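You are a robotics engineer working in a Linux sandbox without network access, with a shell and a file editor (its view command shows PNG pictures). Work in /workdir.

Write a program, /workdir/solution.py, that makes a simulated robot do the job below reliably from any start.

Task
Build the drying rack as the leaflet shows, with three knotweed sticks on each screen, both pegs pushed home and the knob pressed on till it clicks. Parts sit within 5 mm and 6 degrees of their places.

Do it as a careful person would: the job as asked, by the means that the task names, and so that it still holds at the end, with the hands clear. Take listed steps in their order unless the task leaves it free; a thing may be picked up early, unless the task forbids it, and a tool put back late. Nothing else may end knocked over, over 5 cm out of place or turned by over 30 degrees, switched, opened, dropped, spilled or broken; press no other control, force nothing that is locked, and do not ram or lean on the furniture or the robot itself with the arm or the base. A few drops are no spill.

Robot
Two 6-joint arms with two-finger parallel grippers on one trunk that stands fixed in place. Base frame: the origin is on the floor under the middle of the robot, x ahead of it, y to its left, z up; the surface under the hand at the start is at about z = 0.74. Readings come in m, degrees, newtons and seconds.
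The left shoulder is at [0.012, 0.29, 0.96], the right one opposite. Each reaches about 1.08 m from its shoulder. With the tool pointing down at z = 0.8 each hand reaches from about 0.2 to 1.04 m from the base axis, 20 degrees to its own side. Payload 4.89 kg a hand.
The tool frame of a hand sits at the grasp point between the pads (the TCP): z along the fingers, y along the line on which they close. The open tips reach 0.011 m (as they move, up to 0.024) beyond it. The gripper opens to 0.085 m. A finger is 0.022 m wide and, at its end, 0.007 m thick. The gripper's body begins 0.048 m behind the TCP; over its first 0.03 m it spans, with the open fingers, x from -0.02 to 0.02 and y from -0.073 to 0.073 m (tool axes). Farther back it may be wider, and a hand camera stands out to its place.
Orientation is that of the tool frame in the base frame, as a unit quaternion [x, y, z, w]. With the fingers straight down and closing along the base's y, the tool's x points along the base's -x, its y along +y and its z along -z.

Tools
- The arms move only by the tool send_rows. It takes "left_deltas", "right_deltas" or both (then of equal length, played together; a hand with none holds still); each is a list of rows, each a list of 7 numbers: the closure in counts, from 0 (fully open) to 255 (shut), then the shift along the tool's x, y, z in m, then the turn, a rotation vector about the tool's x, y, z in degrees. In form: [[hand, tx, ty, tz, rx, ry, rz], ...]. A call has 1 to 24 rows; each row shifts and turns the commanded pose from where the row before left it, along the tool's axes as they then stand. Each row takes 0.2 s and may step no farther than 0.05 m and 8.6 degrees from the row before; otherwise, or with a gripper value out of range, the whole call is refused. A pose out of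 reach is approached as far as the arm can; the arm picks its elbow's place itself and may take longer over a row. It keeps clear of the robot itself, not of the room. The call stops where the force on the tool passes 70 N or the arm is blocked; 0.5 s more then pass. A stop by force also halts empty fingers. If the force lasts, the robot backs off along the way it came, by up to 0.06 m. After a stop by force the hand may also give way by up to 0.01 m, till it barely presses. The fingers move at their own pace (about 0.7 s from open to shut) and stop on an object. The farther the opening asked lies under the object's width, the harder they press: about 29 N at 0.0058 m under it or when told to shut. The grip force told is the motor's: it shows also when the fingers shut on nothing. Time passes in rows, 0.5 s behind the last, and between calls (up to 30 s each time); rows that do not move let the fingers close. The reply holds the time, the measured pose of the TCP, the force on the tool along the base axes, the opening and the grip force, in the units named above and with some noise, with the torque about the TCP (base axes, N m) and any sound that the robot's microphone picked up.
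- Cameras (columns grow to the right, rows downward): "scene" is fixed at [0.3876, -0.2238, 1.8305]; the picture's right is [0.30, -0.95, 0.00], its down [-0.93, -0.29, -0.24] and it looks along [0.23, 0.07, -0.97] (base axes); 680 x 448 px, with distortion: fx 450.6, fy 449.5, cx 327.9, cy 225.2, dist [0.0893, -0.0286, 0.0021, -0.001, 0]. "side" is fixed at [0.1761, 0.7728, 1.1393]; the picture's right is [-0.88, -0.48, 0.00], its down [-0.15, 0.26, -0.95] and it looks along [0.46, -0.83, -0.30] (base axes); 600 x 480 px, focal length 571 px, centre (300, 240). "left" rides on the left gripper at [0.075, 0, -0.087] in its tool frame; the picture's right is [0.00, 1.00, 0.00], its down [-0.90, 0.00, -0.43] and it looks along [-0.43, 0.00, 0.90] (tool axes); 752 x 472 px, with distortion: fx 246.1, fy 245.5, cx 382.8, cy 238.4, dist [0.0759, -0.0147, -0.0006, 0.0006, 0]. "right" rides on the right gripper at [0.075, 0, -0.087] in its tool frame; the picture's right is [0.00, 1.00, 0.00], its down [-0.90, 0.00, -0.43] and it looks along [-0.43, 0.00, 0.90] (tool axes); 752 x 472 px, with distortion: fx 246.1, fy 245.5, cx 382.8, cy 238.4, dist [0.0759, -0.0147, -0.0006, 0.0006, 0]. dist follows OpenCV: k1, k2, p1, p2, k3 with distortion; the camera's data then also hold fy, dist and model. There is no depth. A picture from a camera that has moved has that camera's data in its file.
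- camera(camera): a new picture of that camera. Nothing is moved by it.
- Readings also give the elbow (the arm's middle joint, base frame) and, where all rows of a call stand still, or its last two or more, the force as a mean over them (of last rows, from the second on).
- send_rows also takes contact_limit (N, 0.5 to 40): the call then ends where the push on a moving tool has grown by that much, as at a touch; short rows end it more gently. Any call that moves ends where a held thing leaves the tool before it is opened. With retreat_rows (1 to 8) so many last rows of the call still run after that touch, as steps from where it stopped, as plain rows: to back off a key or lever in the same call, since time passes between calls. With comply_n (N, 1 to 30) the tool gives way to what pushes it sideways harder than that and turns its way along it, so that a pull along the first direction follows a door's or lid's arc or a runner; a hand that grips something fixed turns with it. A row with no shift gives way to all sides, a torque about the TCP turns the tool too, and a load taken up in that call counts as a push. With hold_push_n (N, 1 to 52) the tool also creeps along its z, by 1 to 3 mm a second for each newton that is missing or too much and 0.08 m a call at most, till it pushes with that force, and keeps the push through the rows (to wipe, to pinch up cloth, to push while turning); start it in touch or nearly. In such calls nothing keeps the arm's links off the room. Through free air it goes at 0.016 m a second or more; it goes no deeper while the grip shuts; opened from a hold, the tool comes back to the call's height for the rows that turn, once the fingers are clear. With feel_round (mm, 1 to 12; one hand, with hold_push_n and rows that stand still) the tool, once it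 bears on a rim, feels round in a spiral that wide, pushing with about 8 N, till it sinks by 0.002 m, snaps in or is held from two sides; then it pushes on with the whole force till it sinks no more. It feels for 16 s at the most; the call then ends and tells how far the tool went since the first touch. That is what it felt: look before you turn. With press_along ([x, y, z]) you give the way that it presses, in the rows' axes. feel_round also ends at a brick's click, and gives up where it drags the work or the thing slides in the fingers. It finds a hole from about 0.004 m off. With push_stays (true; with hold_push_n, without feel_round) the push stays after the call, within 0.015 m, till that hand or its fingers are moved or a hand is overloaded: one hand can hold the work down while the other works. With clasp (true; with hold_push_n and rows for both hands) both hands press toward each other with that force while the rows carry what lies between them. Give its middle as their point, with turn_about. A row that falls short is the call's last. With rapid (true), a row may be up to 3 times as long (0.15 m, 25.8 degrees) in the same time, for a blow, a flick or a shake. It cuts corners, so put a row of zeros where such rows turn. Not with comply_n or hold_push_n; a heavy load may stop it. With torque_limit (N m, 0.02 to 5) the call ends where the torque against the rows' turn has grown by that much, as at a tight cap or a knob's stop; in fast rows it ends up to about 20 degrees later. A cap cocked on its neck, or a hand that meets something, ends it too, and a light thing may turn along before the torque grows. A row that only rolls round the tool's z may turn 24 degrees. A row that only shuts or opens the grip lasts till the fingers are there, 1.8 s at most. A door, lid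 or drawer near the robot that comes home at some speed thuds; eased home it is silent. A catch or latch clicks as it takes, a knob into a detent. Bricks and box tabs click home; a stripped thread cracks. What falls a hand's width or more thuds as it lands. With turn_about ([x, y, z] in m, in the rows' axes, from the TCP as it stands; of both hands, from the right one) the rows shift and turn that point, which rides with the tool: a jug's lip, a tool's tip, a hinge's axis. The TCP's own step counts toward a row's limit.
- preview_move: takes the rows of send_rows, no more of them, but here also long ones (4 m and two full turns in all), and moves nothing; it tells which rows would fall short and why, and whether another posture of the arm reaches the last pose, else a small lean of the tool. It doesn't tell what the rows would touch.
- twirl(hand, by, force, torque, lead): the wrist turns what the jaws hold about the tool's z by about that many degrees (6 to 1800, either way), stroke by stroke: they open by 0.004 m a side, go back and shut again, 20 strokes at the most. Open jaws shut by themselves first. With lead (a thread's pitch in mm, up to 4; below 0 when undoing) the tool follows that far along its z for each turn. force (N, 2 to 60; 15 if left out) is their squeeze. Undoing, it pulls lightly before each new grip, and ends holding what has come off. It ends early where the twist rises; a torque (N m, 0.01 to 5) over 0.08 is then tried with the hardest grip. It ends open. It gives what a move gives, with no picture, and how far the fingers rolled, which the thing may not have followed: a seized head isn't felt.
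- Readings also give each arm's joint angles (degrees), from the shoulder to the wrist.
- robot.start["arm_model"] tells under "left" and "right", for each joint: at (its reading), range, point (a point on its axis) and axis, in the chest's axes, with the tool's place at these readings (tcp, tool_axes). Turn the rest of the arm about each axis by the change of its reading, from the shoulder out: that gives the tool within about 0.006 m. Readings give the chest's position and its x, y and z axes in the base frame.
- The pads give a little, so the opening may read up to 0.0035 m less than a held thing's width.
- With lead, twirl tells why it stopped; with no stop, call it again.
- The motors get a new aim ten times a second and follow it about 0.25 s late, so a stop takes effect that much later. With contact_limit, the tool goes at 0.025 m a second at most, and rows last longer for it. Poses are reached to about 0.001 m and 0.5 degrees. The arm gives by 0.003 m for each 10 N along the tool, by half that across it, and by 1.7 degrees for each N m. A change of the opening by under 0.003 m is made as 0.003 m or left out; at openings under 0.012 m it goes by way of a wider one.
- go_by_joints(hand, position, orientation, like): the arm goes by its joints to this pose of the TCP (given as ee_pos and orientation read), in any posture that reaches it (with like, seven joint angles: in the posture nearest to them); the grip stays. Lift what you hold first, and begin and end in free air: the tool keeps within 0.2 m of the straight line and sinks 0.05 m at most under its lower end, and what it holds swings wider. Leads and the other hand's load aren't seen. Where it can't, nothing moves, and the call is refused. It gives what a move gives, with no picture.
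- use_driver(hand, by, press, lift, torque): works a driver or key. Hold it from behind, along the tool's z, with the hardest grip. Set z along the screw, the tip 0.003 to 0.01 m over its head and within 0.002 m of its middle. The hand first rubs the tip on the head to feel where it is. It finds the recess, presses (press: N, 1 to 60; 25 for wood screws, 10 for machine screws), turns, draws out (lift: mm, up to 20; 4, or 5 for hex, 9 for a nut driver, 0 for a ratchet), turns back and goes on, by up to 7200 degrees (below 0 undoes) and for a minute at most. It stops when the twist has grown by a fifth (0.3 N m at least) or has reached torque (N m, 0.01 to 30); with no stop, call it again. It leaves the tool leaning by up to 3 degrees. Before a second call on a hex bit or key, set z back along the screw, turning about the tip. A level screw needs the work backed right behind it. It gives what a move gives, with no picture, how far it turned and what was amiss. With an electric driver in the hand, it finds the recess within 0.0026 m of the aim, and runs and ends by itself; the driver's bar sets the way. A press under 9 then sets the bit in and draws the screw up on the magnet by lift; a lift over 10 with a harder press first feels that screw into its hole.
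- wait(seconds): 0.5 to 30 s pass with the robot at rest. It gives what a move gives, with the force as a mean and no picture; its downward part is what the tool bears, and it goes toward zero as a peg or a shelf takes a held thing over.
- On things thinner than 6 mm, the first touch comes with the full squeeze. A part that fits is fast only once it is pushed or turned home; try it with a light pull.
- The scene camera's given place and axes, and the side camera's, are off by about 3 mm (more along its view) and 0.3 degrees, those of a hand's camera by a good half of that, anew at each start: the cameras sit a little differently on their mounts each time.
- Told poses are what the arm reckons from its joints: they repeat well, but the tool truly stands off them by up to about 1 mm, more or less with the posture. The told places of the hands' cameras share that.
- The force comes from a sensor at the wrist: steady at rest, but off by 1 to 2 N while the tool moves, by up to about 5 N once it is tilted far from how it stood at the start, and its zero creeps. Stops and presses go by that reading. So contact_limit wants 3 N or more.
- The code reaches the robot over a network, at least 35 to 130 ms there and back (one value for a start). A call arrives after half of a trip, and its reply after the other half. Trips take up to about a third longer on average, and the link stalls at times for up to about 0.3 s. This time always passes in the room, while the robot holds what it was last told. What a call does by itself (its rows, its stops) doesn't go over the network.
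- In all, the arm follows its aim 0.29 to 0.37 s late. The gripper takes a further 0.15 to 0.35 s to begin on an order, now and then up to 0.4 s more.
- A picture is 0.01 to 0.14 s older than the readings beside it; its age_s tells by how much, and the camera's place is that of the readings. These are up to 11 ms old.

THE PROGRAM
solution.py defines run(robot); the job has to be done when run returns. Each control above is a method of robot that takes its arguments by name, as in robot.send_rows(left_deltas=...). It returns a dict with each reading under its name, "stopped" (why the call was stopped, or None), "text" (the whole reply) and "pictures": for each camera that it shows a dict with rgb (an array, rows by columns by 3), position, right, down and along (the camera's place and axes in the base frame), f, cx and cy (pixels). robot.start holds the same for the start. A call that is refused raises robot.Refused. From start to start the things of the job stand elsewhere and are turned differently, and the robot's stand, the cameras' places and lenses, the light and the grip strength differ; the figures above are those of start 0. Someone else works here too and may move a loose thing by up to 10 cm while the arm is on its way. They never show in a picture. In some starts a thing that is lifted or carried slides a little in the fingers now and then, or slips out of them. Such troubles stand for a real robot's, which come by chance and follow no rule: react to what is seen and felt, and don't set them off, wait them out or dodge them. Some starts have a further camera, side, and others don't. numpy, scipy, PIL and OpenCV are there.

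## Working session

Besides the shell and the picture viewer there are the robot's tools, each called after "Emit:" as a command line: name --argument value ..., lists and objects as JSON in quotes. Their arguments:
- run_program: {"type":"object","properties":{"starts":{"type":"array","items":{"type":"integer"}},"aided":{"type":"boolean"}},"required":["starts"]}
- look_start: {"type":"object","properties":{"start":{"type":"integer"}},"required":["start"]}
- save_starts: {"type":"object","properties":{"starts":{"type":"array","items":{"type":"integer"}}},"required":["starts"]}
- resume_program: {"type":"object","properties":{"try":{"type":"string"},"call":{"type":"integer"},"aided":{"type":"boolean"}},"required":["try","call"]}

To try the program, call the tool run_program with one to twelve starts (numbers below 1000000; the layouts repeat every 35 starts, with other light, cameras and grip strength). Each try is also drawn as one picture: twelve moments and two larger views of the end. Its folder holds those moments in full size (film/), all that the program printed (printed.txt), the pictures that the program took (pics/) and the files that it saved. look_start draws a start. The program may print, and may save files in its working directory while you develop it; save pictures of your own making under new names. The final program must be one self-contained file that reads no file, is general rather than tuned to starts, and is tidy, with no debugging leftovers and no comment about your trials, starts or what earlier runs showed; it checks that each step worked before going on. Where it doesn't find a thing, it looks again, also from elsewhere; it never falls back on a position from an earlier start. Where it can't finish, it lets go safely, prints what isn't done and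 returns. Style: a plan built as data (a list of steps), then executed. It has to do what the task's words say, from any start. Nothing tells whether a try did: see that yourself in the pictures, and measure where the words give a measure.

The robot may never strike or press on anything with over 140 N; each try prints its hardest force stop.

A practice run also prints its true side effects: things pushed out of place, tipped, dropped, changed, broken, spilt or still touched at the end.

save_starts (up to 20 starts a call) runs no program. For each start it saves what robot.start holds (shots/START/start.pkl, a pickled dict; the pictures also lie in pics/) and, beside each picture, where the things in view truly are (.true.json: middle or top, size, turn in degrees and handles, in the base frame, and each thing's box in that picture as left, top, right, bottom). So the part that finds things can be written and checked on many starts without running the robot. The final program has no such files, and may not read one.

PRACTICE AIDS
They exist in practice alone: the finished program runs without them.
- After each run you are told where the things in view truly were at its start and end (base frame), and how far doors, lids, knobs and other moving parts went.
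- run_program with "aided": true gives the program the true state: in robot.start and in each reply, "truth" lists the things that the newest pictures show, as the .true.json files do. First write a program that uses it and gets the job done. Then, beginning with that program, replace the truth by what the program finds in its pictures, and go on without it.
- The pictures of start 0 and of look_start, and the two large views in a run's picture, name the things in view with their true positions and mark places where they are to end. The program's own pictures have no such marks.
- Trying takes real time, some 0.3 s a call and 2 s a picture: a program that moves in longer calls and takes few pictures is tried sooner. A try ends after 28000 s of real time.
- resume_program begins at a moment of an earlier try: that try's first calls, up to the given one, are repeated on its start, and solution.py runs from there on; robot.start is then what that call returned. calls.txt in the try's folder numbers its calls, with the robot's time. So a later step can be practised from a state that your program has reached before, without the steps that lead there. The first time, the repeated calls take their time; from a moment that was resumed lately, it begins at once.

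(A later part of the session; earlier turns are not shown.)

```bash
cd /workdir; cat src/g_world.py src/h_choose.py
```

```text
# ---------------------------------------------------------------------------
# What is known of the table, and where the arms may go in it
# ---------------------------------------------------------------------------

ROOM_WANTED = (1.4, 0.3, -1.0)
NO_ROOM = -2.5


@dataclass(eq=False)
class Thing:
    """A thing on the table. Once it is part of the rack it has the name and the place of its step.

    done:   the actions that it has been through
    tried:  the ways in which it has been taken from where it lies
    misfit: whether it has been found not to sit in its place
    """
    kind: Kind
    T: np.ndarray
    name: str = ""
    place: np.ndarray | None = None
    done: set = field(default_factory=set)
    tried: list = field(default_factory=list)
    misfit: bool = False

    @property
    def placed(self):
        return self.kind.shape, self.T

    @property
    def middle(self):
        return apply(self.T, self.kind.shape.middle)

    @property
    def raised(self):
        """Whether it lies in the rack or on top of another thing."""
        return apply(self.T, self.kind.shape.skeleton)[:, 2].min() > MAT_Z + 4 * MM

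    @property
    def toppled(self):
        return self.kind is side_kind and self.T[2, 2] < 0.9

    def near(self, T):
        return np.linalg.norm(apply(T, self.kind.shape.middle) - self.middle) < 0.01

    def fills(self, T):
        """Whether it takes up much the same space as it would at pose T."""
        shape = self.kind.shape
        return shape.distances(apply(inv(T) @ self.T, shape.skeleton)).min(1).max() < 6 * MM

    def seen_at(self, T):
        """What is known of a thing no longer holds once it has been moved."""
        if not self.near(T):
            self.tried, self.done, self.misfit = [], set(), False
        self.T = T

    def come_loose(self):
        self.name, self.done, self.misfit = "", set(), True


def level(T):
    """The base's pose, standing flat on the table."""
    return pose((*T[:2, 3], TABLE_Z - BASE.low[2])) @ turn(Z, heading(T[:, 0]))


def facing(T):
    """The pose of an empty base, with the long side that is nearer the robot as its front."""
    return level(T if T[:2, 1] @ (1, -0.6) > 0 else T @ HALF_TURN)


class World:
    def __init__(self):
        self.things = []
        self.fixtures = [(TABLE, pose((0, 0, TABLE_Z)))]

    def placed(self, *without):
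        return [thing.placed for thing in self.things if thing not in without] + self.fixtures

    def loose(self, kind):
        return [thing for thing in self.things if thing.kind is kind and not thing.name]

    def built(self):
        return {thing.name: thing for thing in self.things if thing.name}

    def count(self, kind):
        return sum(thing.kind is kind for thing in self.things)

    def tall(self, *without):
        return [thing.placed for thing in self.things if thing not in without
                and (thing.kind in (side_kind, leaflet_kind) or thing.name not in ("", "base"))]

    def holders(self):
        return [T for shape, T in self.fixtures if shape is SIDE_HOLDER]

    def ledges(self):
        """Where a dropped part may have come to rest above the table: the rise in millimetres, and the area."""
        shelves = [thing for thing in self.built().values() if thing.kind in (screen_kind, rail_kind)]
        return [(14, WORK_AREA), (28, WORK_AREA),
                *(((shelf.T[2, 3] - TABLE_Z) / MM + 6, around(shelf.middle, 0.16)) for shelf in shelves)]

    def add(self, kind, T):
        """A side that stands up has its holder under it, and one of the mats bears the cleats for the sticks."""
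        thing = Thing(kind, T)
        if kind is side_kind and not thing.toppled and len(self.holders()) < 2 and not any(map(thing.near, self.holders())):
            self.fixtures.append((SIDE_HOLDER, T))
        if kind is mat_kinds[1]:
            self.fixtures.append((CLEATS, T))
        if kind is base_kind:
            thing.name, thing.place, thing.T = "base", np.eye(4), facing(T)
        self.things.append(thing)

    def move_rack(self, T):
        self.built()["base"].seen_at(T)
        for thing in self.built().values():
            thing.T = T @ thing.place

    def in_rack(self, thing):
        middle = apply(inv(self.built()["base"].T), thing.middle)
        return middle[2] > 0 and np.abs(middle[:2]).max() < 0.13

    def spread(self):
        """The frame amid the two mats and the half sizes of the area that they span: there the table is sure to be."""
        mats = [thing for thing in self.things if thing.kind in mat_kinds]
        if len(mats) < 2:
            return pose((*self.built()["base"].middle[:2], MAT_Z)), np.array([0.145, 0.2])
        return pose((*(mats[0].middle + mats[1].middle)[:2] / 2, MAT_Z), mats[0].T[:3, :3]), np.array([0.145, 0.42])

    def keeps_over_table(self, points):
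        """Whether a way comes no nearer the table's front and ends than it must."""
        frame, size = self.spread()
        x, y, _ = apply(inv(frame), np.array(points)).T
        beyond = np.maximum(-x - size[0], np.abs(y) - size[1])
        return beyond.max() < max(-0.05, beyond[0], beyond[-1]) + 0.015

    def foreseen(self, steps):
        """The world as it will be after the steps, with no part lying about."""
        later = copy.copy(self)
        later.things = [thing for thing in self.things if thing.kind not in HANDLING]
        for step in (step for step in steps if step.action == "fit"):
            later.things.append(Thing(step.kind, later.target(step), step.name, step.place))
        return later

    def target(self, step):
        """Where a step's part is to end, as its hosts stand now; without hosts its place is in the robot's frame."""
        hosts = [self.built()[name] for name in step.hosts]
        poses = [host.T @ inv(host.place) @ step.place for host in hosts] or [step.place]
        return between(poses[0], poses[-1], 0.5)


def clearance(shapes, T, obstacles, enough):
    return min((gap(shape, T, other, U, enough) for shape in shapes for other, U in obstacles), default=enough)


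def arm_clearance(arm, q, obstacles):
    bones = arm.chain.bones(q)
    least = 1.0
    for shape, T in obstacles:
        if apply(T, shape.middle)[2] + shape.radius > bones[:, 2].min() - 0.08:
            least = min(least, shape.distances(apply(inv(T), bones)).min() - 0.05)
    return least


def room(arm, poses, opening, obstacles):
    """How freely the hand passes through the poses, in millimetres; bulkier links need more room than the tips."""
    tips, body = hand_shapes(round(opening))
    least = (max(ROOM_WANTED) + 0.1) * MM
    for T in poses:
        q = arm.chain.solve(T)
        if q is None or least < NO_ROOM * MM:
            return -np.inf
        least = min(least, clearance([tips], T, obstacles, least), clearance([body], T, obstacles, least + 3 * MM) - 3 * MM,
                    arm_clearance(arm, q, obstacles) - 3 * MM)
    return least / MM


def detours(start, goal):
    """Lists of poses to go by: none, then ever higher ones, then ones nearer the robot."""
    yield []
    top = max(start[2, 3], goal[2, 3])
    rng = np.random.default_rng(0)
    tries = [(rise, np.zeros(3)) for rise in (0, 0.03, 0.06, 0.1, 0.15, 0.2)]
    tries += [(rng.uniform(0, 0.2), rng.uniform((-0.25, -0.15, 0), (0.02, 0.15, 0.15))) for _ in range(60)]
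    for rise, aside in tries:
        up, over = (pose((0, 0, top + rise - T[2, 3])) @ T for T in (start, goal))
        if not aside.any():
            yield from ([up], [over], [up, over])
        else:
            yield [up, pose(aside) @ between(up, over, 0.5), over]
            yield [pose(aside) @ start, pose(aside) @ goal]


def routes(arm, goal, obstacles):
    """Lists of poses that take the hand and its load to the goal through free air, by way of the joints."""
    bodies = [(shape, np.eye(4)) for shape in arm.shapes] + ([(arm.load.kind.shape, arm.in_hand)] if arm.load else [])

    def free(q, enough):
        T = arm.chain.forward(q)[0]
        return min(arm_clearance(arm, q, obstacles) + 0.01,
                   *(clearance([shape], T @ inside, obstacles, enough) for shape, inside in bodies))

    first, last = arm.chain.solve(arm.T), arm.chain.solve(goal)
    if last is None:
        raise Setback("a pose is out of reach")
    first = arm.joints if first is None else first
    ends = [(T[:3, 3], free(q, 0.025) - MM) for T, q in ((arm.T, first), (goal, last))]
    for margin, pace in ((0.025, 2), (0.012, 2), (0.0045, 1)):
        for stops in detours(arm.T, goal):
            corners = [first, *map(arm.chain.solve, stops), last]
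            if any(q is None for q in corners):
                continue
            path = []
            for a, b in zip(corners, corners[1:]):
                distance, angle = apart(arm.chain.forward(a)[0], arm.chain.forward(b)[0])
                count = int(max(distance / 20, angle / 3.5, np.degrees(np.abs(b - a).max()) / 3.5)) + 1
                path += list(np.linspace(a, b, 2 * (count // 2) + 3)[1:])
            poses = [arm.chain.forward(q)[0] for q in path]
            needs = [min(margin, *(spare + 0.15 * np.linalg.norm(T[:3, 3] - end) for end, spare in ends)) for T in poses]
            order = sorted(range(len(path)), key=lambda k: k % 4)
            if all(free(path[k], needs[k] + MM) >= needs[k] for k in order):
                yield [*poses[pace - 1:-1:pace], goal]


# ---------------------------------------------------------------------------
# Choosing a part, a hand and a grasp
# ---------------------------------------------------------------------------

@dataclass
class Choice:
    """One way to do a step. `origin` is the part as it lay when it was taken."""
    step: Step
    thing: Thing
    arm: Arm
    grasp: Grasp
    spin: int
    opening: float
    seat: np.ndarray
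    origin: Thing | None = None

    @property
    def taking(self):
        return self.thing.T @ HANDLING[self.thing.kind].spins[self.spin] @ self.grasp.hold

    def way(self, world):
        return way(world, self.step, self.seat, self.arm.in_hand)


def way(world, step, seat, in_hand):
    """The tool's poses on a part's way in, down to its seat."""
    target = world.target(step)
    return [target @ offset @ seat @ inv(in_hand) for offset in (*step.way_in, np.eye(4))]


def lifting(thing, T):
    """The tool's poses as it lifts a thing that it has taken at T; a toppled side is first stood up on its foot."""
    poses = [T]
    if thing.toppled:
        foot, axis = pose(apply(thing.T, SIDE.low * Z)), unit(np.cross(thing.T[:3, 2], Z))
        angles = np.linspace(0, np.degrees(np.arccos(thing.T[2, 2])), 13)
        poses += [shift(z=5) @ foot @ turn(axis, angle) @ inv(foot) @ T for angle in angles]
    return [*poses[1:], shift(z=HOVER) @ poses[-1]]


def seat_room(world, step, arm, seat, in_hand, width, things):
    poses = way(world, step, seat, in_hand)
    poses = [*swept(*poses, stride=25)[::-1], *swept(poses[-1], poses[-1] @ shift(z=-step.way_out), stride=25)]
    return room(arm, poses, width + HANDLING[step.kind].release, world.placed(*things))


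def pick_room(world, thing, arm, T, opening):
    return room(arm, [*swept(T, T @ shift(z=-HOVER), stride=17), *lifting(thing, T)], opening, world.placed(thing))


def choose(world, arms, step, things, rooms=ROOM_WANTED):
    """The handiest of the best grasps that have room both where a part lies and where it is to go; or None.

    A group of grasps that has been tried twice goes to the back of the queue.
    """
    handling, target = HANDLING[step.kind], world.target(step)
    alone = things if len(things) == 1 else ()
    tried = [earlier for thing in things for earlier in thing.tried]
    repeats = [sum(earlier.grasp in group for earlier in tried) for group in handling.grasps]
    habits = Counter((earlier.arm, earlier.spin) for earlier in tried)

    @lru_cache(maxsize=None)
    def setting(arm, grasp, s):
        return seat_room(world, step, arm, step.seats[s], inv(grasp.hold), grasp.width, alone)

    @lru_cache(maxsize=None)
    def taking(thing, arm, grasp, p, opening):
        return pick_room(world, thing, arm, thing.T @ handling.spins[p] @ grasp.hold, opening)

    @lru_cache(maxsize=None)
    def options(rank):
        found = []
        for grasp, arm in itertools.product(handling.grasps[rank], arms):
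            picks = [(thing, p, arm.chain.solve(thing.T @ spin @ grasp.hold))
                     for thing in things for p, spin in enumerate(handling.spins)]
            picks = [pick for pick in picks if pick[2] is not None]
            for s, seat in enumerate(step.seats if picks else ()):
                last = arm.chain.solve(target @ seat @ grasp.hold)
                found += [(arm.effort(first, last) + 3 * (s // 2) + p // 2 + 5 * habits[arm, p], thing, arm, grasp, p, s)
                          for thing, p, first in picks if last is not None]
        return sorted(found, key=lambda option: option[0])

    queue = itertools.product(range(len(repeats)), rooms)
    for rank, wanted in sorted(queue, key=lambda pair: repeats[pair[0]] // 2 + 1.5 * (pair[1] < 0)):
        for _, thing, arm, grasp, p, s in options(rank):
            for opening in (grasp.width + slack for slack in handling.slack[-(repeats[rank] % 2):]):
                if taking(thing, arm, grasp, p, opening) >= wanted and setting(arm, grasp, s) >= wanted:
                    note("choice", arm.name, "wanted", wanted, "rank", rank, grasp.camera, grasp.lean, "spin", p, "opening", opening, "seat", s)  # dev
                    return Choice(step, thing, arm, grasp, p, opening, step.seats[s])
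    return None


def best_seat(world, choice):
    """The seat, with the part the same way round, that has most room for it as it really sits in the fingers."""
    step, arm = choice.step, choice.arm
    seats = [choice.seat, *(seat for seat in step.seats if apart(seat, choice.seat)[1] < 30)]
    rooms = []
    for seat in seats:
        rooms.append(seat_room(world, step, arm, seat, arm.in_hand, choice.grasp.width, [arm.load]))
        if rooms[-1] > 0:
            break
    if max(rooms) < NO_ROOM:
        raise Setback(f"the {step.kind.name} sits badly in the fingers")
    return seats[int(np.argmax(rooms))]


def rest_of(poses, T):
    """What is left of a way for a tool that is on it already; nothing if it is not."""
    path = swept(*poses, stride=4)
    nearest = min(range(len(path) - 1), key=lambda k: apart(path[k], T)[0])
    return path[nearest:] if max(apart(path[nearest], T)) < 7 else []


def way_off(world, step, arm):
    """Poses that bring a part into the open from where it was taken: straight up, or back along its way in."""
    axes, obstacles = world.target(step)[:3, :3], world.placed(arm.load)
    ways = [lifting(arm.load, arm.T)]
    if world.in_rack(arm.load):
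        ways.insert(0, [pose(axes @ offset[:3, 3]) @ arm.T for offset in step.way_in[::-1]])
    return max(ways, key=lambda poses: min(clearance([arm.load.kind.shape], T @ arm.in_hand, obstacles, -2 * MM)
                                           for T in swept(arm.T, *poses, stride=8)))


def choose_approach(world, arms, target, holds, opening, thing):
    """The first of the holds on a target that an empty hand can come to, and the handiest arm for it."""
    for wanted, hold in itertools.product(ROOM_WANTED, holds):
        path = swept(target @ hold, target @ hold @ shift(z=-HOVER), stride=17)
        able = [arm for arm in arms if room(arm, path, opening, world.placed(thing)) >= wanted]
        if able:
            return min(able, key=lambda arm: arm.effort(arm.chain.solve(path[0]))), hold
    raise Setback(f"no hand can get at the {thing.kind.name}")


def vantage(world, arm, thing):
    """The tool's pose from which its camera sees most of a thing, and from another side than now."""
    shape, middle = thing.kind.shape, thing.middle
    points = apply(thing.T, shape.points[::1 + len(shape.points) // 60])
    others, options = world.placed(thing), []
    for bearing, tilt in itertools.product(range(0, 360, 30), (20, 40, 60)):
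        eye = pose(middle) @ turn(Z, bearing) @ turn(Y, -tilt) @ turn(X, 180) @ turn(Z, 90) @ shift(z=-230)
        tool = eye @ inv(CAMERA_MOUNT)
        aside = np.linalg.norm(np.cross(eye[:3, 2], unit(middle - (arm.T @ CAMERA_MOUNT)[:3, 3])))
        seen = first_hits(eye[:3, 3], points - eye[:3, 3], others) > 0.99
        options.append((seen.mean() + 0.3 * aside - 0.001 * apart(arm.T, tool)[1], tool))
    for _, tool in sorted(options, key=lambda option: -option[0]):
        if room(arm, [tool, tool @ shift(z=25)], arm.opening, world.placed()) > 0:
            return tool
    raise Setback(f"the {thing.kind.name} cannot be looked at")


def hemmed_in(world, arms, thing):
    """Whether no hand has good room to take a thing."""
    handling = HANDLING[thing.kind]
    rooms = (pick_room(world, thing, arm, thing.T @ spin @ grasp.hold, grasp.width + handling.slack[-1])
             for group in handling.grasps for grasp in group for spin in handling.spins for arm in arms)
    return not any(spare >= max(ROOM_WANTED) for spare in rooms)


def free_places(world, thing, lie):
    """Level frames on the mats and between them where a thing has room to lie; the most open ones first."""
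    shape, others = thing.kind.shape, world.placed(thing)
    frame, size = world.spread()
    depth, width = size - 0.8 * shape.radius
    grid = itertools.product(np.linspace(-depth, depth, 13), np.linspace(-width, width, 61), [0])
    points = np.vstack([apply(frame, np.array(list(grid))), (*thing.middle[:2], MAT_Z)])
    spare = np.min([other.box_distance(apply(inv(T), points)) - 0.02 * (other is BASE)
                    for other, T in others if other not in (TABLE, *MATS)], 0)
    while spare.max() > 0.02:
        point = points[spare.argmax()]
        spare[np.linalg.norm(points - point, axis=1) < 0.03] = 0
        on_mat = any((np.abs(apply(inv(T), point)) < mat.high - 0.02)[:2].all() for mat, T in others if mat in MATS)
        for angle in (0, 180, 90, -90, 45, -45, 135, -135):
            place = pose((*point[:2], MAT_Z if on_mat else TABLE_Z), frame[:3, :3]) @ turn(Z, angle)
            if all(gap(shape, shift(z=3) @ place @ lie, other, T) > (2 if other.plain else 8) * MM for other, T in others):
                yield place


def laying_down(kind, place, lie):
    return Step("lay down", kind.name, kind, place, (), (shift(z=55), shift(z=30)), (lie,), push=3.5, short=10)


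def choose_relay(world, arms, step, thing):
    """A way to lay a thing down somewhere else, from where it can be taken for the step; or None.

    It is laid the usual way up, or at least more nearly so than now.
    """
    kind, later = thing.kind, world.foreseen(PLAN[:PLAN.index(step)])
    usual, *lies = (lying(kind.shape, pose(rotation=T[:3, :3]), on=0)
                    for rest in kind.rests if not rest.fixed for T in rest.poses)
    up = usual[2, :3]
    lies = [usual, *(lie for lie in lies if thing.T[2, :3] @ up + 0.5 < lie[2, :3] @ up < 0.5)]
    for place in itertools.islice(free_places(world, thing, usual), 32):
        for lie in lies if choose(later, arms, step, [Thing(kind, place @ usual)], ROOM_WANTED[:2]) else ():
            choice = choose(world, arms, laying_down(kind, place, lie), [thing])
            if choice:
                return choice
    return None


def choose_return(world, choice):
    """A way to get rid of the part in hand: back where it lay or to a free place; a side goes into a holder."""
    thing, arm, origin = choice.thing, choice.arm, choice.origin
    lie = lying(thing.kind.shape, pose(rotation=origin.T[:3, :3]), on=0)
    places = free_places(world, thing, lie)
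    if thing.kind is side_kind:
        lie, others = np.eye(4), [other for other in world.loose(side_kind) if other is not thing]
        places = (T @ end for T in world.holders() if not any(other.near(T) for other in others) for end in EITHER_WAY)
    own = [] if origin.raised or origin.toppled else [origin.T @ inv(lie)]
    for place in itertools.chain(own, itertools.islice(places, 48)):
        step = laying_down(thing.kind, place, lie)
        if seat_room(world, step, arm, lie, arm.in_hand, choice.grasp.width, [thing]) > NO_ROOM:
            return replace(choice, step=step, seat=lie)
    raise Setback(f"the {thing.kind.name} cannot be put down")
```

```bash
cd /workdir; cat src/i_look.py
```

```text
# ---------------------------------------------------------------------------
# Getting about and looking
# ---------------------------------------------------------------------------

DOWN = turn(Y, 180)
PARKING = {"left": pose((0.36, 0.62, 1.10)) @ DOWN, "right": pose((0.36, -0.70, 1.10)) @ DOWN}
STATIONS = {"left": ((0.44, 0.32), (0.74, 0.32), (0.70, 0.03)),
            "right": ((0.42, -0.60), (0.74, -0.58), (0.76, -0.26), (0.44, -0.18))}
STATION_CHANGES = (((0, 0, 0), 0), ((0.07, 0.08, 0.03), 60), ((-0.05, -0.07, -0.02), -60))
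RACK_SHIFTS = sorted(itertools.product(range(-90, 91, 30), repeat=2), key=np.linalg.norm)
UNSEEN = (TABLE, pose((0, 0, 1.0)))
SURVEYED = (side_kind, base_kind, leaflet_kind, *mat_kinds, rail_kind, screen_kind, stick_kind, knob_kind, holder_kind, peg_kind)
NEEDED = (base_kind, leaflet_kind, *HANDLING)


class Scout:
    """Moves the arms through free air and keeps the picture of the world up to date."""

    def __init__(self, robot):
        self.arms = [Arm(robot, name) for name in ("left", "right")]
        self.world = World()
        self.surveys = 0
        self.stale = True
        self.refuted = {kind: [] for kind in SURVEYED}

    def travel(self, arm, goal):
        for other in self.arms:
            if other is not arm:
                self.park(other)
        self.go(arm, goal)

    def park(self, arm):
        if apart(arm.T, PARKING[arm.name])[0] > 20:
            self.go(arm, PARKING[arm.name])

    def go(self, arm, goal):
        obstacles = self.world.placed(arm.load) + ([] if self.surveys else [UNSEEN])
        safer, any_way = itertools.tee(itertools.islice(routes(arm, goal, obstacles), 12))
        safer = (path for path in safer if self.world.keeps_over_table(
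            [apply(T @ arm.in_hand, arm.load.kind.shape.middle) for T in (arm.T, *path)]))
        path = next(filter(arm.can_follow, itertools.chain(safer if arm.load else (), any_way)), None)
        if path is None:
            raise Setback("no free way was found")
        stopped = arm.move(*path, stride=45)
        if stopped:
            self.stale = True
            raise Setback(f"stopped on the way ({stopped})")

    def lose(self, thing):
        self.world.things.remove(thing)
        self.stale = True

    def missing(self, kinds):
        return [kind for kind in kinds if self.world.count(kind) < kind.count]

    def survey(self):
        """Looks over the whole table, each time from other places, and brings the world up to date."""
        offset, swing = STATION_CHANGES[self.surveys % len(STATION_CHANGES)]
        views = []
        for arm in self.arms:
            own, spots = [], list(STATIONS[arm.name])
            if self.world.built() and arm is self.arms[-1]:
                spots.append(self.world.built()["base"].middle[:2] - 0.7 * np.array(offset[:2]))
            for x, y in spots:
                station = pose(np.add((x, y, 1.08), offset)) @ turn(Z, swing) @ DOWN
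                if not self.surveys or room(arm, [station], FULL_OPENING, self.world.placed()) > 0:
                    with suppress(Setback):
                        self.travel(arm, station)
                        arm.grip(FULL_OPENING)
                        own.append(arm.look())
            if arm.mount is None and own:
                arm.mount = calibrated_mount(own)
                for view in own:
                    view.T = view.T @ inv(CAMERA_MOUNT) @ arm.mount
            views += own
        self.surveys += 1
        if not views:
            raise Setback("no hand can look over the table")
        self.review(views)
        self.discover(views)
        self.stale = False

    def review(self, views):
        """Refits the rack and the loose parts, and forgets those that are no longer there."""
        world, finder = self.world, Finder(views, self.world.tall())
        if world.built() and not self.find_rack(finder.clearest(*world.built()["base"].placed)) and len(world.built()) == 1:
            self.lose(world.built()["base"])
        for thing in list(world.things):
            if thing.kind in HANDLING and thing in world.loose(thing.kind):
                result = self.locate(thing, finder.clearest(*thing.placed))
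                if not result.believed and result.count > 30:
                    self.lose(thing)

    def discover(self, views):
        """Searches for what is missing; a part that has been missed before may have fallen over or onto something."""
        world = self.world
        for kind in self.missing(SURVEYED):
            searches = [([rest for rest in kind.rests if not rest.fallen], WORK_AREA)]
            if self.surveys > 1 and kind in HANDLING:
                searches.append(([rest for rest in kind.rests if rest.fallen], WORK_AREA))
                searches += [([rest.raised(rise) for rest in kind.rests if not rest.fixed], area) for rise, area in world.ledges()]
            for rests, area in searches:
                wanted = kind.count - world.count(kind)
                if wanted and rests:
                    for found in Finder(views, world.tall(), area).find(kind, rests, world.placed(), wanted, self.refuted[kind]):
                        note("found", kind.name, brief(found))  # dev
                        world.add(kind, found.T)

    def face(self, thing):
        """Brings the nearer hand's camera before a thing; gives that arm."""
        arm = min(self.arms, key=lambda arm: np.linalg.norm(arm.chain.points[0] - thing.middle))
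        self.travel(arm, vantage(self.world, arm, thing))
        return arm

    def inspect(self, thing):
        self.sight_loose(thing, [self.face(thing).look()])

    def refit(self, thing, views, doubt, frame=None, start=None):
        others = self.world.placed(thing, *(arm.load for arm in self.arms))
        result = judge(thing.kind, thing.T if start is None else start, views, others, doubt, frame)
        note("refit", thing.name or thing.kind.name, brief(result, thing.T))  # dev
        return result

    def locate(self, thing, views):
        """Refits a loose thing; it may be the other way round, or have been moved to somewhere near."""
        kind, middle = thing.kind, pose(thing.middle)
        result = likeliest([self.refit(thing, views, (2.5, 2.5, 2, 1.5, 1.5, 3)),
                            self.refit(thing, views, (8, 8, 6 if thing.raised else 2, 3, 3, 8)),
                            self.refit(thing, views, (5, 5, 2, 1.5, 1.5, 3), start=middle @ HALF_TURN @ inv(middle) @ thing.T)])
        if result.count > 30 and not result.clear or len(thing.tried) > 2:
            finder = Finder(views, self.world.tall(thing), around(thing.middle, 0.2))
            rests = [rest for rest in kind.rests if rest.fallen == thing.toppled]
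            near = finder.find(kind, rests, self.world.placed(thing), 1, self.refuted[kind])
            note("near", [brief(found) for found in near])  # dev
            result = likeliest([result, *near])
        if result.believed:
            if apart(result.T, thing.T)[1] > 90 and kind in (stick_kind, rail_kind):
                result.T = result.T @ HALF_TURN
            for double in self.world.loose(kind):
                if double is not thing and double.near(result.T):
                    self.lose(double)
            thing.seen_at(settled(kind, result, views, self.world.placed(thing)).T)
            note("settled", brief(Fit(thing.T), result.T))  # dev
        return result

    def sight_loose(self, thing, views):
        if not self.locate(thing, views).believed:
            self.refuted[thing.kind].append(thing.middle)
            self.lose(thing)
            raise Setback(f"the {thing.kind.name} is not where it was")

    def find_rack(self, views, *ignored):
        """Fits the rack's frame as one body standing on the table, and searches round about if it shows poorly.

        Tells whether it is where the world now has it, as far as the views show.
        """
        world, base = self.world, self.world.built()["base"]
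        frame = [base, *(thing for thing in world.built().values() if thing.kind in (side_kind, rail_kind))]
        others, plain = world.placed(*frame, *ignored), 0.33 if frame[1:] else 0.45
        world.move_rack(level(base.T))

        def fitted(offset, doubt):
            return fit([(thing.kind.shape, shift(*offset) @ thing.T) for thing in frame], views, others, doubt)

        best = fitted((0, 0), (2, 2, 0.4, 0.1, 0.1, 1))
        note("rack", brief(best, base.T))  # dev
        if best.count < 50:
            return True
        for offset in RACK_SHIFTS if best.edges < plain else ():
            other = fitted(offset, (8, 8, 0.4, 0.1, 0.1, 4))
            if other.edges > max(best.edges + 0.1, 0.36) and other.count > 90:
                best = other
                note("rack search", brief(best, base.T))  # dev
            if best.edges > 0.5:
                break
        if best.edges > 0.25:
            world.move_rack(level(best.T))
        return best.edges > 0.25 or best.count < 100

    def sight_rack(self, view, hosts, *ignored):
        """Refits the rack as a whole, then the parts that are to take the next one."""
        if not self.find_rack([view], *ignored):
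            self.stale = True
            raise Setback("the rack is not where it was")
        built = self.world.built()
        for host in (built[name] for name in hosts if name != "base"):
            result = self.refit(host, [view], HANDLING[host.kind].play, host.T)
            if result.believed:
                host.T = result.T

    def sight_load(self, arm, view, doubt):
        """Finds how the part sits in the fingers: it can swing between the pads, and slide the way its weight pulls."""
        thing = arm.load
        thing.T = arm.T @ arm.in_hand
        pads = arm.T @ shift(z=tip_depth(arm.opening) - 8) @ turn(Y, heading(-arm.T[2, [2, 0]]))
        across = thing.kind.shape.radius / MM / 25
        result = likeliest(self.refit(thing, [view], (min(loose, across), 0.3, loose, 0.3, loose, 0.3), pads)
                           for loose in (doubt, 2.5, 7))
        if result.believed:
            note("load", (twist_between(arm.T @ arm.in_hand, result.T) / np.repeat([MM, np.radians(1)], 3)).round(1), round(result.edges, 2))  # dev
            thing.T, arm.in_hand = result.T, inv(arm.T) @ result.T
        view.blockers.append(thing.placed)
```

```bash
cd /workdir; cat src/j_job.py src/z_dev.py
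```

```text
# ---------------------------------------------------------------------------
# Carrying out the plan
# ---------------------------------------------------------------------------

SQUEEZE = 6.5
ATTEMPTS = 10
PULL = 12
HEAD_AND_TENON = 25.2
KNOB_TOP = 27.4
PRESS_FORCES = (25, 40, 50)


class Job(Scout):
    def __init__(self, robot):
        super().__init__(robot)
        self.refused = robot.Refused
        self.carrying = None
        self.setbacks = Counter()
        self.actions = {"make room round": self.make_room, "fit": self.fit,
                        "push home": self.push_home, "press on": self.press_on}

    def undone(self, plan):
        built = self.world.built()
        return [step for step in plan if step.name not in built or step.action not in built[step.name].done]

    def carry_out(self, plan):
        """Always works on the first step that is not done, so one that comes undone is done again."""
        while self.undone(plan):
            step = self.undone(plan)[0]
            checkpoint(self, step)  # dev
            try:
                self.catch_up(step)
                self.actions[step.action](step)
            except (Setback, self.refused) as setback:
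                print(f"{step}: {setback}")
                note("SETBACK", step, setback)  # dev
                self.setbacks[step] += 1
                self.stale |= self.setbacks[step] % 3 == 0
                self.safely(self.back_off)
                if self.setbacks[step] == ATTEMPTS:
                    return

    def safely(self, action, *arguments):
        try:
            action(*arguments)
        except (Setback, self.refused) as setback:
            print(setback)
            note("UNSAFE", setback)  # dev

    def finish(self):
        for release in (self.put_back, self.put_back, self.put_down):
            self.safely(release)
            self.safely(self.back_off)
        for arm in self.arms:
            self.safely(self.park, arm)

    def catch_up(self, step):
        """Looks round till nothing is missing; a small part that stays hidden may wait till its turn."""
        self.put_back()
        wanted = step.action == "fit" and not self.world.loose(step.kind)
        for _ in STATION_CHANGES if self.stale or wanted else ():
            self.survey()
            if not self.missing(NEEDED):
                break
        if "base" not in self.world.built() or step.action == "fit" and not self.world.loose(step.kind):
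            raise Setback(f"no {step.kind.name if self.world.built() else 'base'} was found")

    def back_off(self):
        """Withdraws a hand that has stopped at its work, and gives up a part that has left its fingers."""
        for arm in self.arms:
            if arm.load and not arm.holds():
                self.lose(arm.load)
                arm.load = self.carrying = None
            if arm.load:
                arm.move(*arm.way_back, contact_limit=PULL)
            elif arm.depth:
                arm.move(arm.T @ shift(z=-arm.depth))
            arm.way_back, arm.depth = [], 0

    # Taking a part and setting it down

    def make_room(self, step):
        """Lays elsewhere the parts that would be hard to take once the rack stands."""
        bare, finished = self.world.foreseen([]), self.world.foreseen(PLAN)
        for kind, last in {later.kind: later for later in PLAN if later.action == "fit"}.items():
            for thing in self.world.loose(kind) if kind is not side_kind else ():
                if hemmed_in(finished, self.arms, thing):
                    self.inspect(thing)
                    if hemmed_in(finished, self.arms, thing) and not hemmed_in(bare, self.arms, thing):
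                        self.relay(last, thing)
        self.world.built()[step.name].done.add(step.action)

    def relay(self, step, thing):
        choice = thing.kind is not side_kind and choose_relay(self.world, self.arms, step, thing)
        note("relay", thing.kind.name, choice and choice.step.place[:2, 3])  # dev
        if choice:
            self.set_in(self.take(choice))
            thing.tried.clear()
            self.sight_loose(thing, [choice.arm.look()])

    def fit(self, step):
        """A part that has dropped into its place only needs to be checked."""
        for thing in self.world.loose(step.kind):
            if thing.fills(self.world.target(step)) and not thing.misfit:
                return self.check(step, thing, self.face(thing))
        choice = self.take(self.pick(step))
        self.set_in(choice)
        return self.check(step, choice.thing, choice.arm)

    def pick(self, step):
        """A way to do the step: with a part that lies on something, else with one that has given least trouble."""
        things = self.world.loose(step.kind)
        things = [thing for thing in things if thing.raised or self.world.in_rack(thing)] or things
        if all(len(thing.tried) >= 4 for thing in things) and len(things[0].tried) == 4:
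            self.relay(step, things[0])
        groups = ([thing for thing in things if len(thing.tried) == count] for count in range(2 * ATTEMPTS))
        choice = next(filter(None, (choose(self.world, self.arms, step, group) for group in groups if group)), None)
        for thing, remedy in itertools.product(things, (self.inspect, partial(self.relay, step))):
            if choice is None:
                remedy(thing)
                choice = choose(self.world, self.arms, step, [thing])
        if choice is None:
            self.stale = True
            raise Setback(f"no {step.kind.name} can be taken and set in")
        return choice

    def take(self, choice):
        thing, arm, width = choice.thing, choice.arm, choice.grasp.width
        thing.tried.append(choice)
        arm.grip(choice.opening)
        views = []
        for _ in range(2):
            self.travel(arm, choice.taking @ shift(z=-HOVER))
            views.append(arm.look())
            self.sight_loose(thing, views)
            if thing.raised and len(views) == 1:
                self.travel(arm, vantage(self.world, arm, thing))
                views.append(arm.look())
                self.sight_loose(thing, views)
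            if pick_room(self.world, thing, arm, choice.taking, choice.opening) < NO_ROOM:
                raise Setback(f"the fingers have no room at the {thing.kind.name}")
            if max(apart(arm.T, choice.taking @ shift(z=-HOVER))) < 5:
                break
        arm.advance(choice.taking)
        arm.grip(width - SQUEEZE)
        if abs(arm.opening - width) > 3.5:
            arm.grip(choice.opening)
            raise Setback(f"the {thing.kind.name} was not gripped")
        arm.load, arm.in_hand, arm.held_at = thing, inv(choice.grasp.hold), arm.opening
        choice.origin, thing.misfit = Thing(thing.kind, arm.T @ arm.in_hand), False
        self.carrying = choice
        return choice

    def set_in(self, choice):
        """Brings the part to its seat, trying a little aside where it is blocked, and lets it go."""
        step, arm, world = choice.step, choice.arm, self.world
        rest = rest_of(choice.way(world)[1:], arm.T) if arm.depth else []
        if not (rest and self.seat(choice, rest)):
            if arm.depth and not arm.way_back:
                self.withdraw(arm, *way_off(world, step, arm))
                self.sight_load(arm, arm.look(), 1.2)
                choice.seat = best_seat(world, choice)
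            for nudge in step.nudges:
                self.line_up(choice)
                *ahead, last = choice.way(world)[1:]
                ahead = [pose(world.target(step)[:3, :3] @ nudge) @ T for T in ahead]
                if not arm.move(ahead[0], contact_limit=step.push) and self.seat(choice, [*ahead, last]):
                    break
            else:
                self.stale = True
                raise Setback(f"the {step.kind.name} does not go in")
        self.let_go(arm, step.way_out)

    def withdraw(self, arm, *poses):
        arm.move(*poses)
        arm.way_back, arm.depth = [], 0

    def line_up(self, choice):
        """Brings the part right before its place, looking at both; from afar again if either turns out to have shifted."""
        step, arm, world = choice.step, choice.arm, self.world
        near = bool(arm.way_back)
        for _ in range(6):
            outer, inner, *_ = choice.way(world)
            if near:
                poses, limit = [*arm.way_back[:-2], inner], PULL if arm.way_back else step.push
                arm.way_back, arm.depth = [outer], step.way_out
                if arm.move(*poses, contact_limit=limit):
                    raise Setback(f"the {step.kind.name} has met something")
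            else:
                self.withdraw(arm, *arm.way_back)
                self.travel(arm, outer)
            view = arm.look()
            self.sight_load(arm, view, 0.5)
            if step.hosts:
                self.sight_rack(view, step.hosts, choice.thing)
            choice.seat = best_seat(world, choice)
            on_way = bool(rest_of(choice.way(world), arm.T))
            if near and on_way:
                return
            near = on_way
        raise Setback(f"the {step.kind.name} cannot be lined up")

    def seat(self, choice, poses):
        """Moves gently through the poses, slowest where the part enters; tells whether it got to the last."""
        step, arm = choice.step, choice.arm
        mouth = between(poses[0], poses[1], min(1, 8 / max(apart(*poses[:2])[0], 1)))
        arm.move(*swept(poses[0], mouth, stride=2.1)[1:], *poses[1:], contact_limit=step.push)
        note("seated", (twist_between(poses[-1], arm.T) * 1000).round(1))  # dev
        short = apart(arm.T, poses[-1])[0]
        outer, inner, *further, _ = choice.way(self.world)
        arm.way_back = [*(T for T in further[::-1] if apart(T, poses[-1])[0] > short), inner, outer]
        arm.depth = step.way_out
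        return short < step.short

    def let_go(self, arm, way_out):
        arm.load.T, opening = arm.T @ arm.in_hand, self.carrying.grasp.width + HANDLING[arm.load.kind].release
        arm.load = self.carrying = None
        arm.grip(opening)
        self.withdraw(arm, arm.T @ shift(z=-way_out))

    def put_back(self):
        if self.carrying:
            self.set_in(choose_return(self.world, self.carrying))

    def put_down(self):
        """The last resort for a part in hand: straight down onto whatever is there."""
        if self.carrying:
            arm = self.carrying.arm
            arm.move(pose((0, 0, TABLE_Z - arm.T[2, 3])) @ arm.T, contact_limit=4)
            self.let_go(arm, HOVER)

    def check(self, step, thing, arm):
        """Looks whether the part is in its place, if need be from a second side; only then is the step done."""
        base, views = self.world.built()["base"], []
        for last in (False, True):
            before, view = base.T, arm.look()
            self.sight_rack(view, step.hosts, thing)
            for earlier in views:
                earlier.T = base.T @ inv(before) @ earlier.T
            views.append(view)
            thing.T = target = self.world.target(step)
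            result = likeliest(self.refit(thing, views, share * np.array(step.leeway), target) for share in (0.4, 1.2))
            error = twist_between(target, result.T) / np.repeat([MM, np.radians(1)], 3)
            note("check", step, result.believed, error.round(1))  # dev
            if result.believed and (np.abs(error) < step.leeway).all():
                thing.name, thing.place = step.name, step.place
                thing.done.add(step.action)
                return
            if not last:
                self.travel(arm, vantage(self.world, arm, thing))
        thing.T = result.T
        thing.come_loose()
        if not result.believed:
            self.lose(thing)
        raise Setback(f"the {step.kind.name} is not in its place")

    # Making parts fast

    def come_to(self, step, holds, opening):
        """Brings an empty hand to the first possible of the `holds`, given in the frame of the step's place."""
        thing = self.world.built()[step.name]
        arm, hold = choose_approach(self.world, self.arms, self.world.target(step), holds, opening, thing)
        arm.grip(opening)
        self.travel(arm, self.world.target(step) @ hold @ shift(z=-HOVER))
        self.sight_rack(arm.look(), step.hosts)
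        return thing, arm, self.world.target(step) @ hold

    def push_home(self, step):
        """Pinches the peg's head against the tenon, so that the push does not rack the sides."""
        holds = [Grasp((-2.6, 0, 5.3 + 0.36 * corner(lean)), side, lean, HEAD_AND_TENON).hold
                 for lean in (0, 12, -12, 24, -24) for side in (90, -90)]
        peg, arm, goal = self.come_to(step, holds, 74)
        arm.advance(goal)
        arm.grip(HEAD_AND_TENON - SQUEEZE)
        pinched = arm.opening
        note("pinched", pinched)  # dev
        arm.grip(50)
        self.back_off()
        if abs(pinched - HEAD_AND_TENON) > 1.5:
            if self.setbacks[step] % 2 or pinched < HEAD_AND_TENON:
                peg.come_loose()
            raise Setback("the peg has not gone home")
        self.check(step, peg, arm)

    def press_on(self, step):
        """Presses the knob with the shut fingertips, harder each time, till it clicks."""
        holds = [Grasp((0, 0, KNOB_TOP + corner(lean)), side, lean, 0).hold
                 for lean in (0, 12, -12) for side in (90, -90, 45, -45, 135, -135, 0, 180)]
        knob, arm, goal = self.come_to(step, holds, 0)
        arm.depth = HOVER
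        arm.move(goal @ shift(z=-15), goal @ shift(z=2), contact_limit=5)
        for force in PRESS_FORCES:
            arm.send([np.zeros(6)] * 12, hold_push_n=force)
            clicked = any(either.clicks for either in self.arms)
            if clicked:
                break
        self.back_off()
        arm.move(goal @ shift(z=-HOVER))
        arm.grip(50)
        if not clicked:
            raise Setback("the knob has not clicked")
        self.check(step, knob, arm)


def run(robot):
    job = Job(robot)
    restore(job)  # dev
    job.carry_out(PLAN)
    job.finish()
    undone = job.undone(PLAN)
    print("Not done: " + "; ".join(map(str, undone)) if undone else "The drying rack is built.")


# ---- dev harness (not in the final build) ----
import os, pickle, time, json, traceback
_LOG = None
_CALLS = [0]
_T0 = time.time()
DEV = {}
np.set_printoptions(precision=3, suppress=True, linewidth=200, legacy="1.25")
KINDS = [side_kind, leaflet_kind, *mat_kinds, base_kind, rail_kind, screen_kind, stick_kind, knob_kind, holder_kind, peg_kind]


def note(*a):
    global _LOG
    if _LOG is None:
        _LOG = open("log.txt", "w")
    print(f"[{_CALLS[0]}]", *a, file=_LOG, flush=True)


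def brief(r, old=None):
    s = f"e{r.edges:.2f} c{r.colour:.2f} n{r.count} at {(r.T[:3, 3] * 1000).round(1).tolist()} h{heading(r.T[:, 0]):.1f}"
    if old is not None:
        s += f" d{((r.T[:3, 3] - old[:3, 3]) * 1000).round(1).tolist()} r{np.degrees(rotvec(r.T @ inv(old))).round(1).tolist()}"
    return s


def log_move(arm, rows, options, goal):
    r = arm.reply
    sound = [l for l in r["text"].splitlines() if any(w in l.lower() for w in ("sound", "click", "thud", "heard", "fell", "short"))]
    e = (arm.T[:3, 3] - goal[:3, 3]) * 1000
    note("  mv", arm.name[0], len(rows), options or "", "t", r["time_s"], (arm.T[:3, 3] * 1000).round(1).tolist(), "err", e.round(1).tolist(), round(apart(arm.T, goal)[1], 2),
         "F", arm.reading("force").tolist(), "w", round(arm.opening, 1), "M", arm.reading("moment").tolist(), "STOP " + r["stopped"][:90] if r["stopped"] else "")
    extra = [l for l in r["text"].splitlines() if not l.startswith(("time_s", "left_", "right_", "chest", "stopped in row")) and "joints allow" not in l]
    if extra:
        note("  TEXT", *extra)


def log_view(arm, view):
    told = view.T @ inv(CAMERA_MOUNT)
    note("  pic", arm.name[0], "told-tool", ((told[:3, 3] - arm.T[:3, 3]) * 1000).round(2).tolist(), round(apart(told, arm.T)[1], 2))
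    job = DEV["job"]
    with open("views.pkl", "ab") as f:
        pickle.dump(dict(call=_CALLS[0], arm=arm.name, T=arm.T, opening=arm.opening, **state_of(job)), f)


def state_of(job):
    w = job.world
    return dict(things=[(KINDS.index(t.kind), t.T, t.name, t.place) for t in w.things], fixtures=w.holders(),
                done=[set(t.done) for t in w.things], surveys=job.surveys, arms=[dict(asked=a.asked, mount=a.mount, in_hand=a.in_hand,
                                                load=w.things.index(a.load) if a.load in w.things else None) for a in job.arms])


def set_state(job, s):
    w = job.world
    w.things = [Thing(KINDS[k], T, name, place) for k, T, name, place in s["things"]]
    w.fixtures[1:] = [(SIDE_HOLDER, T) for T in s["fixtures"]] + [(CLEATS, t.T) for t in w.things if t.kind is mat_kinds[1]]
    job.surveys = s["surveys"]
    job.stale = False
    for t, done in zip(w.things, s.get("done") or [{"fit", "make room round"} if t.name and len(w.built()) > 1 else set() for t in w.things]):
        t.done = set(done)
    for a, d in zip(job.arms, s["arms"]):
        a.asked, a.mount, a.in_hand = d["asked"], d["mount"], d["in_hand"]
        a.load = None if d["load"] is None else w.things[d["load"]]


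def checkpoint(job, step):
    note("STEP", step, "cpu %.0f real %.0f" % (time.process_time(), time.time() - _T0))
    pickle.dump(dict(state_of(job), start=DEV["start"]), open(f"state_{_CALLS[0]}.pkl", "wb"))
    if DEV.get("until") == str(step):
        raise KeyboardInterrupt


def restore(job):
    DEV["job"] = job
    if "resume" in DEV:
        set_state(job, DEV["resume"])
    return "resume" in DEV


class Counting:
    def __init__(self, robot):
        self._r, self.start, self.Refused = robot, dict(robot.start), robot.Refused

    def __getattr__(self, name):
        def call(*a, **k):
            _CALLS[0] += 1
            return getattr(self._r, name)(*a, **k)
        return call


_run = run


def install_drops():
    """Opens the fingers on purpose at some moments of some carries."""
    start = int(os.getcwd().split("start")[-1])
    rng = np.random.default_rng(start)
    fits = [s for s in PLAN if s.action == "fit"]
    names = DEV["drops"].split(",")
    names = [names[k] for k in rng.permutation(len(names))[:int(DEV.get("ndrops", 3))]]
    plan = {}
    for name in names:
        steps = [s for s in fits if s.kind.name == name and s not in plan]
        plan[steps[rng.integers(len(steps))]] = (rng.choice(["lift", "travel", "travel", "travel", "near"]), rng.uniform(0.1, 1))
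    note("DROPS", [(str(s), p) for s, p in plan.items()])
    send, seen = Arm.send, Counter()

    def dropping(self, twists, **options):
        job = DEV["job"]
        step = job.carrying.step if job.carrying and self.load else None
        if step in plan and np.any(twists):
            phase, share = plan[step]
            seen[step] += 1
            now = "lift" if seen[step] == 1 else "near" if options else "travel"
            if now == phase or now == "near":
                del plan[step]
                k = max(1, int(share * len(twists)))
                if len(twists) < 4:
                    twists, k = [t / 4 for t in twists for _ in range(4)], max(1, int(share * 4 * len(twists)))
                asked = self.asked
                rows = self.rows(twists[:k + 1])[f"{self.name}_deltas"][:24]
                for row in rows[max(k - 1, 0):]:
                    row[0] = max(0, row[0] - 30)
                self.reply = self.robot.send_rows(**{f"{self.name}_deltas": rows})
                self.aim = self.T
                note("DROP", step, phase, round(share, 2), (self.T[:3, 3] * 1000).round().tolist(), "thud" if "thud" in self.reply["text"] else "")
                return send(self, [np.zeros(6)] * 6) or send(self, [np.zeros(6)])
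        return send(self, twists, **options)
    Arm.send = dropping


def run(robot):
    robot = Counting(robot)
    if os.path.exists("/workdir/work/dev.json"):
        DEV.update(json.load(open("/workdir/work/dev.json")))
    if DEV.get("state"):
        DEV["resume"] = pickle.load(open(DEV["state"], "rb"))
        _CALLS[0] = int(DEV["state"].split("_")[-1][:-4])
        first = DEV["resume"]["start"]
        now = dict(robot.start)
        _init = Arm.__init__

        def init(self, r, name):
            r.start = first
            _init(self, r, name)
            self.reply = now
            self.aim = self.T
        Arm.__init__ = init
        DEV["start"] = first
    else:
        DEV["start"] = {k: v for k, v in robot.start.items() if k != "pictures"}
    if DEV.get("drops"):
        install_drops()
    try:
        if DEV.get("script"):
            exec(open(DEV["script"]).read(), dict(globals(), robot=robot))
        else:
            _run(robot)
    except KeyboardInterrupt:
        pass
    except Exception:
        note(traceback.format_exc())
        print(traceback.format_exc()[-300:])
    note("END cpu %.0f real %.0f" % (time.process_time(), time.time() - _T0))
```

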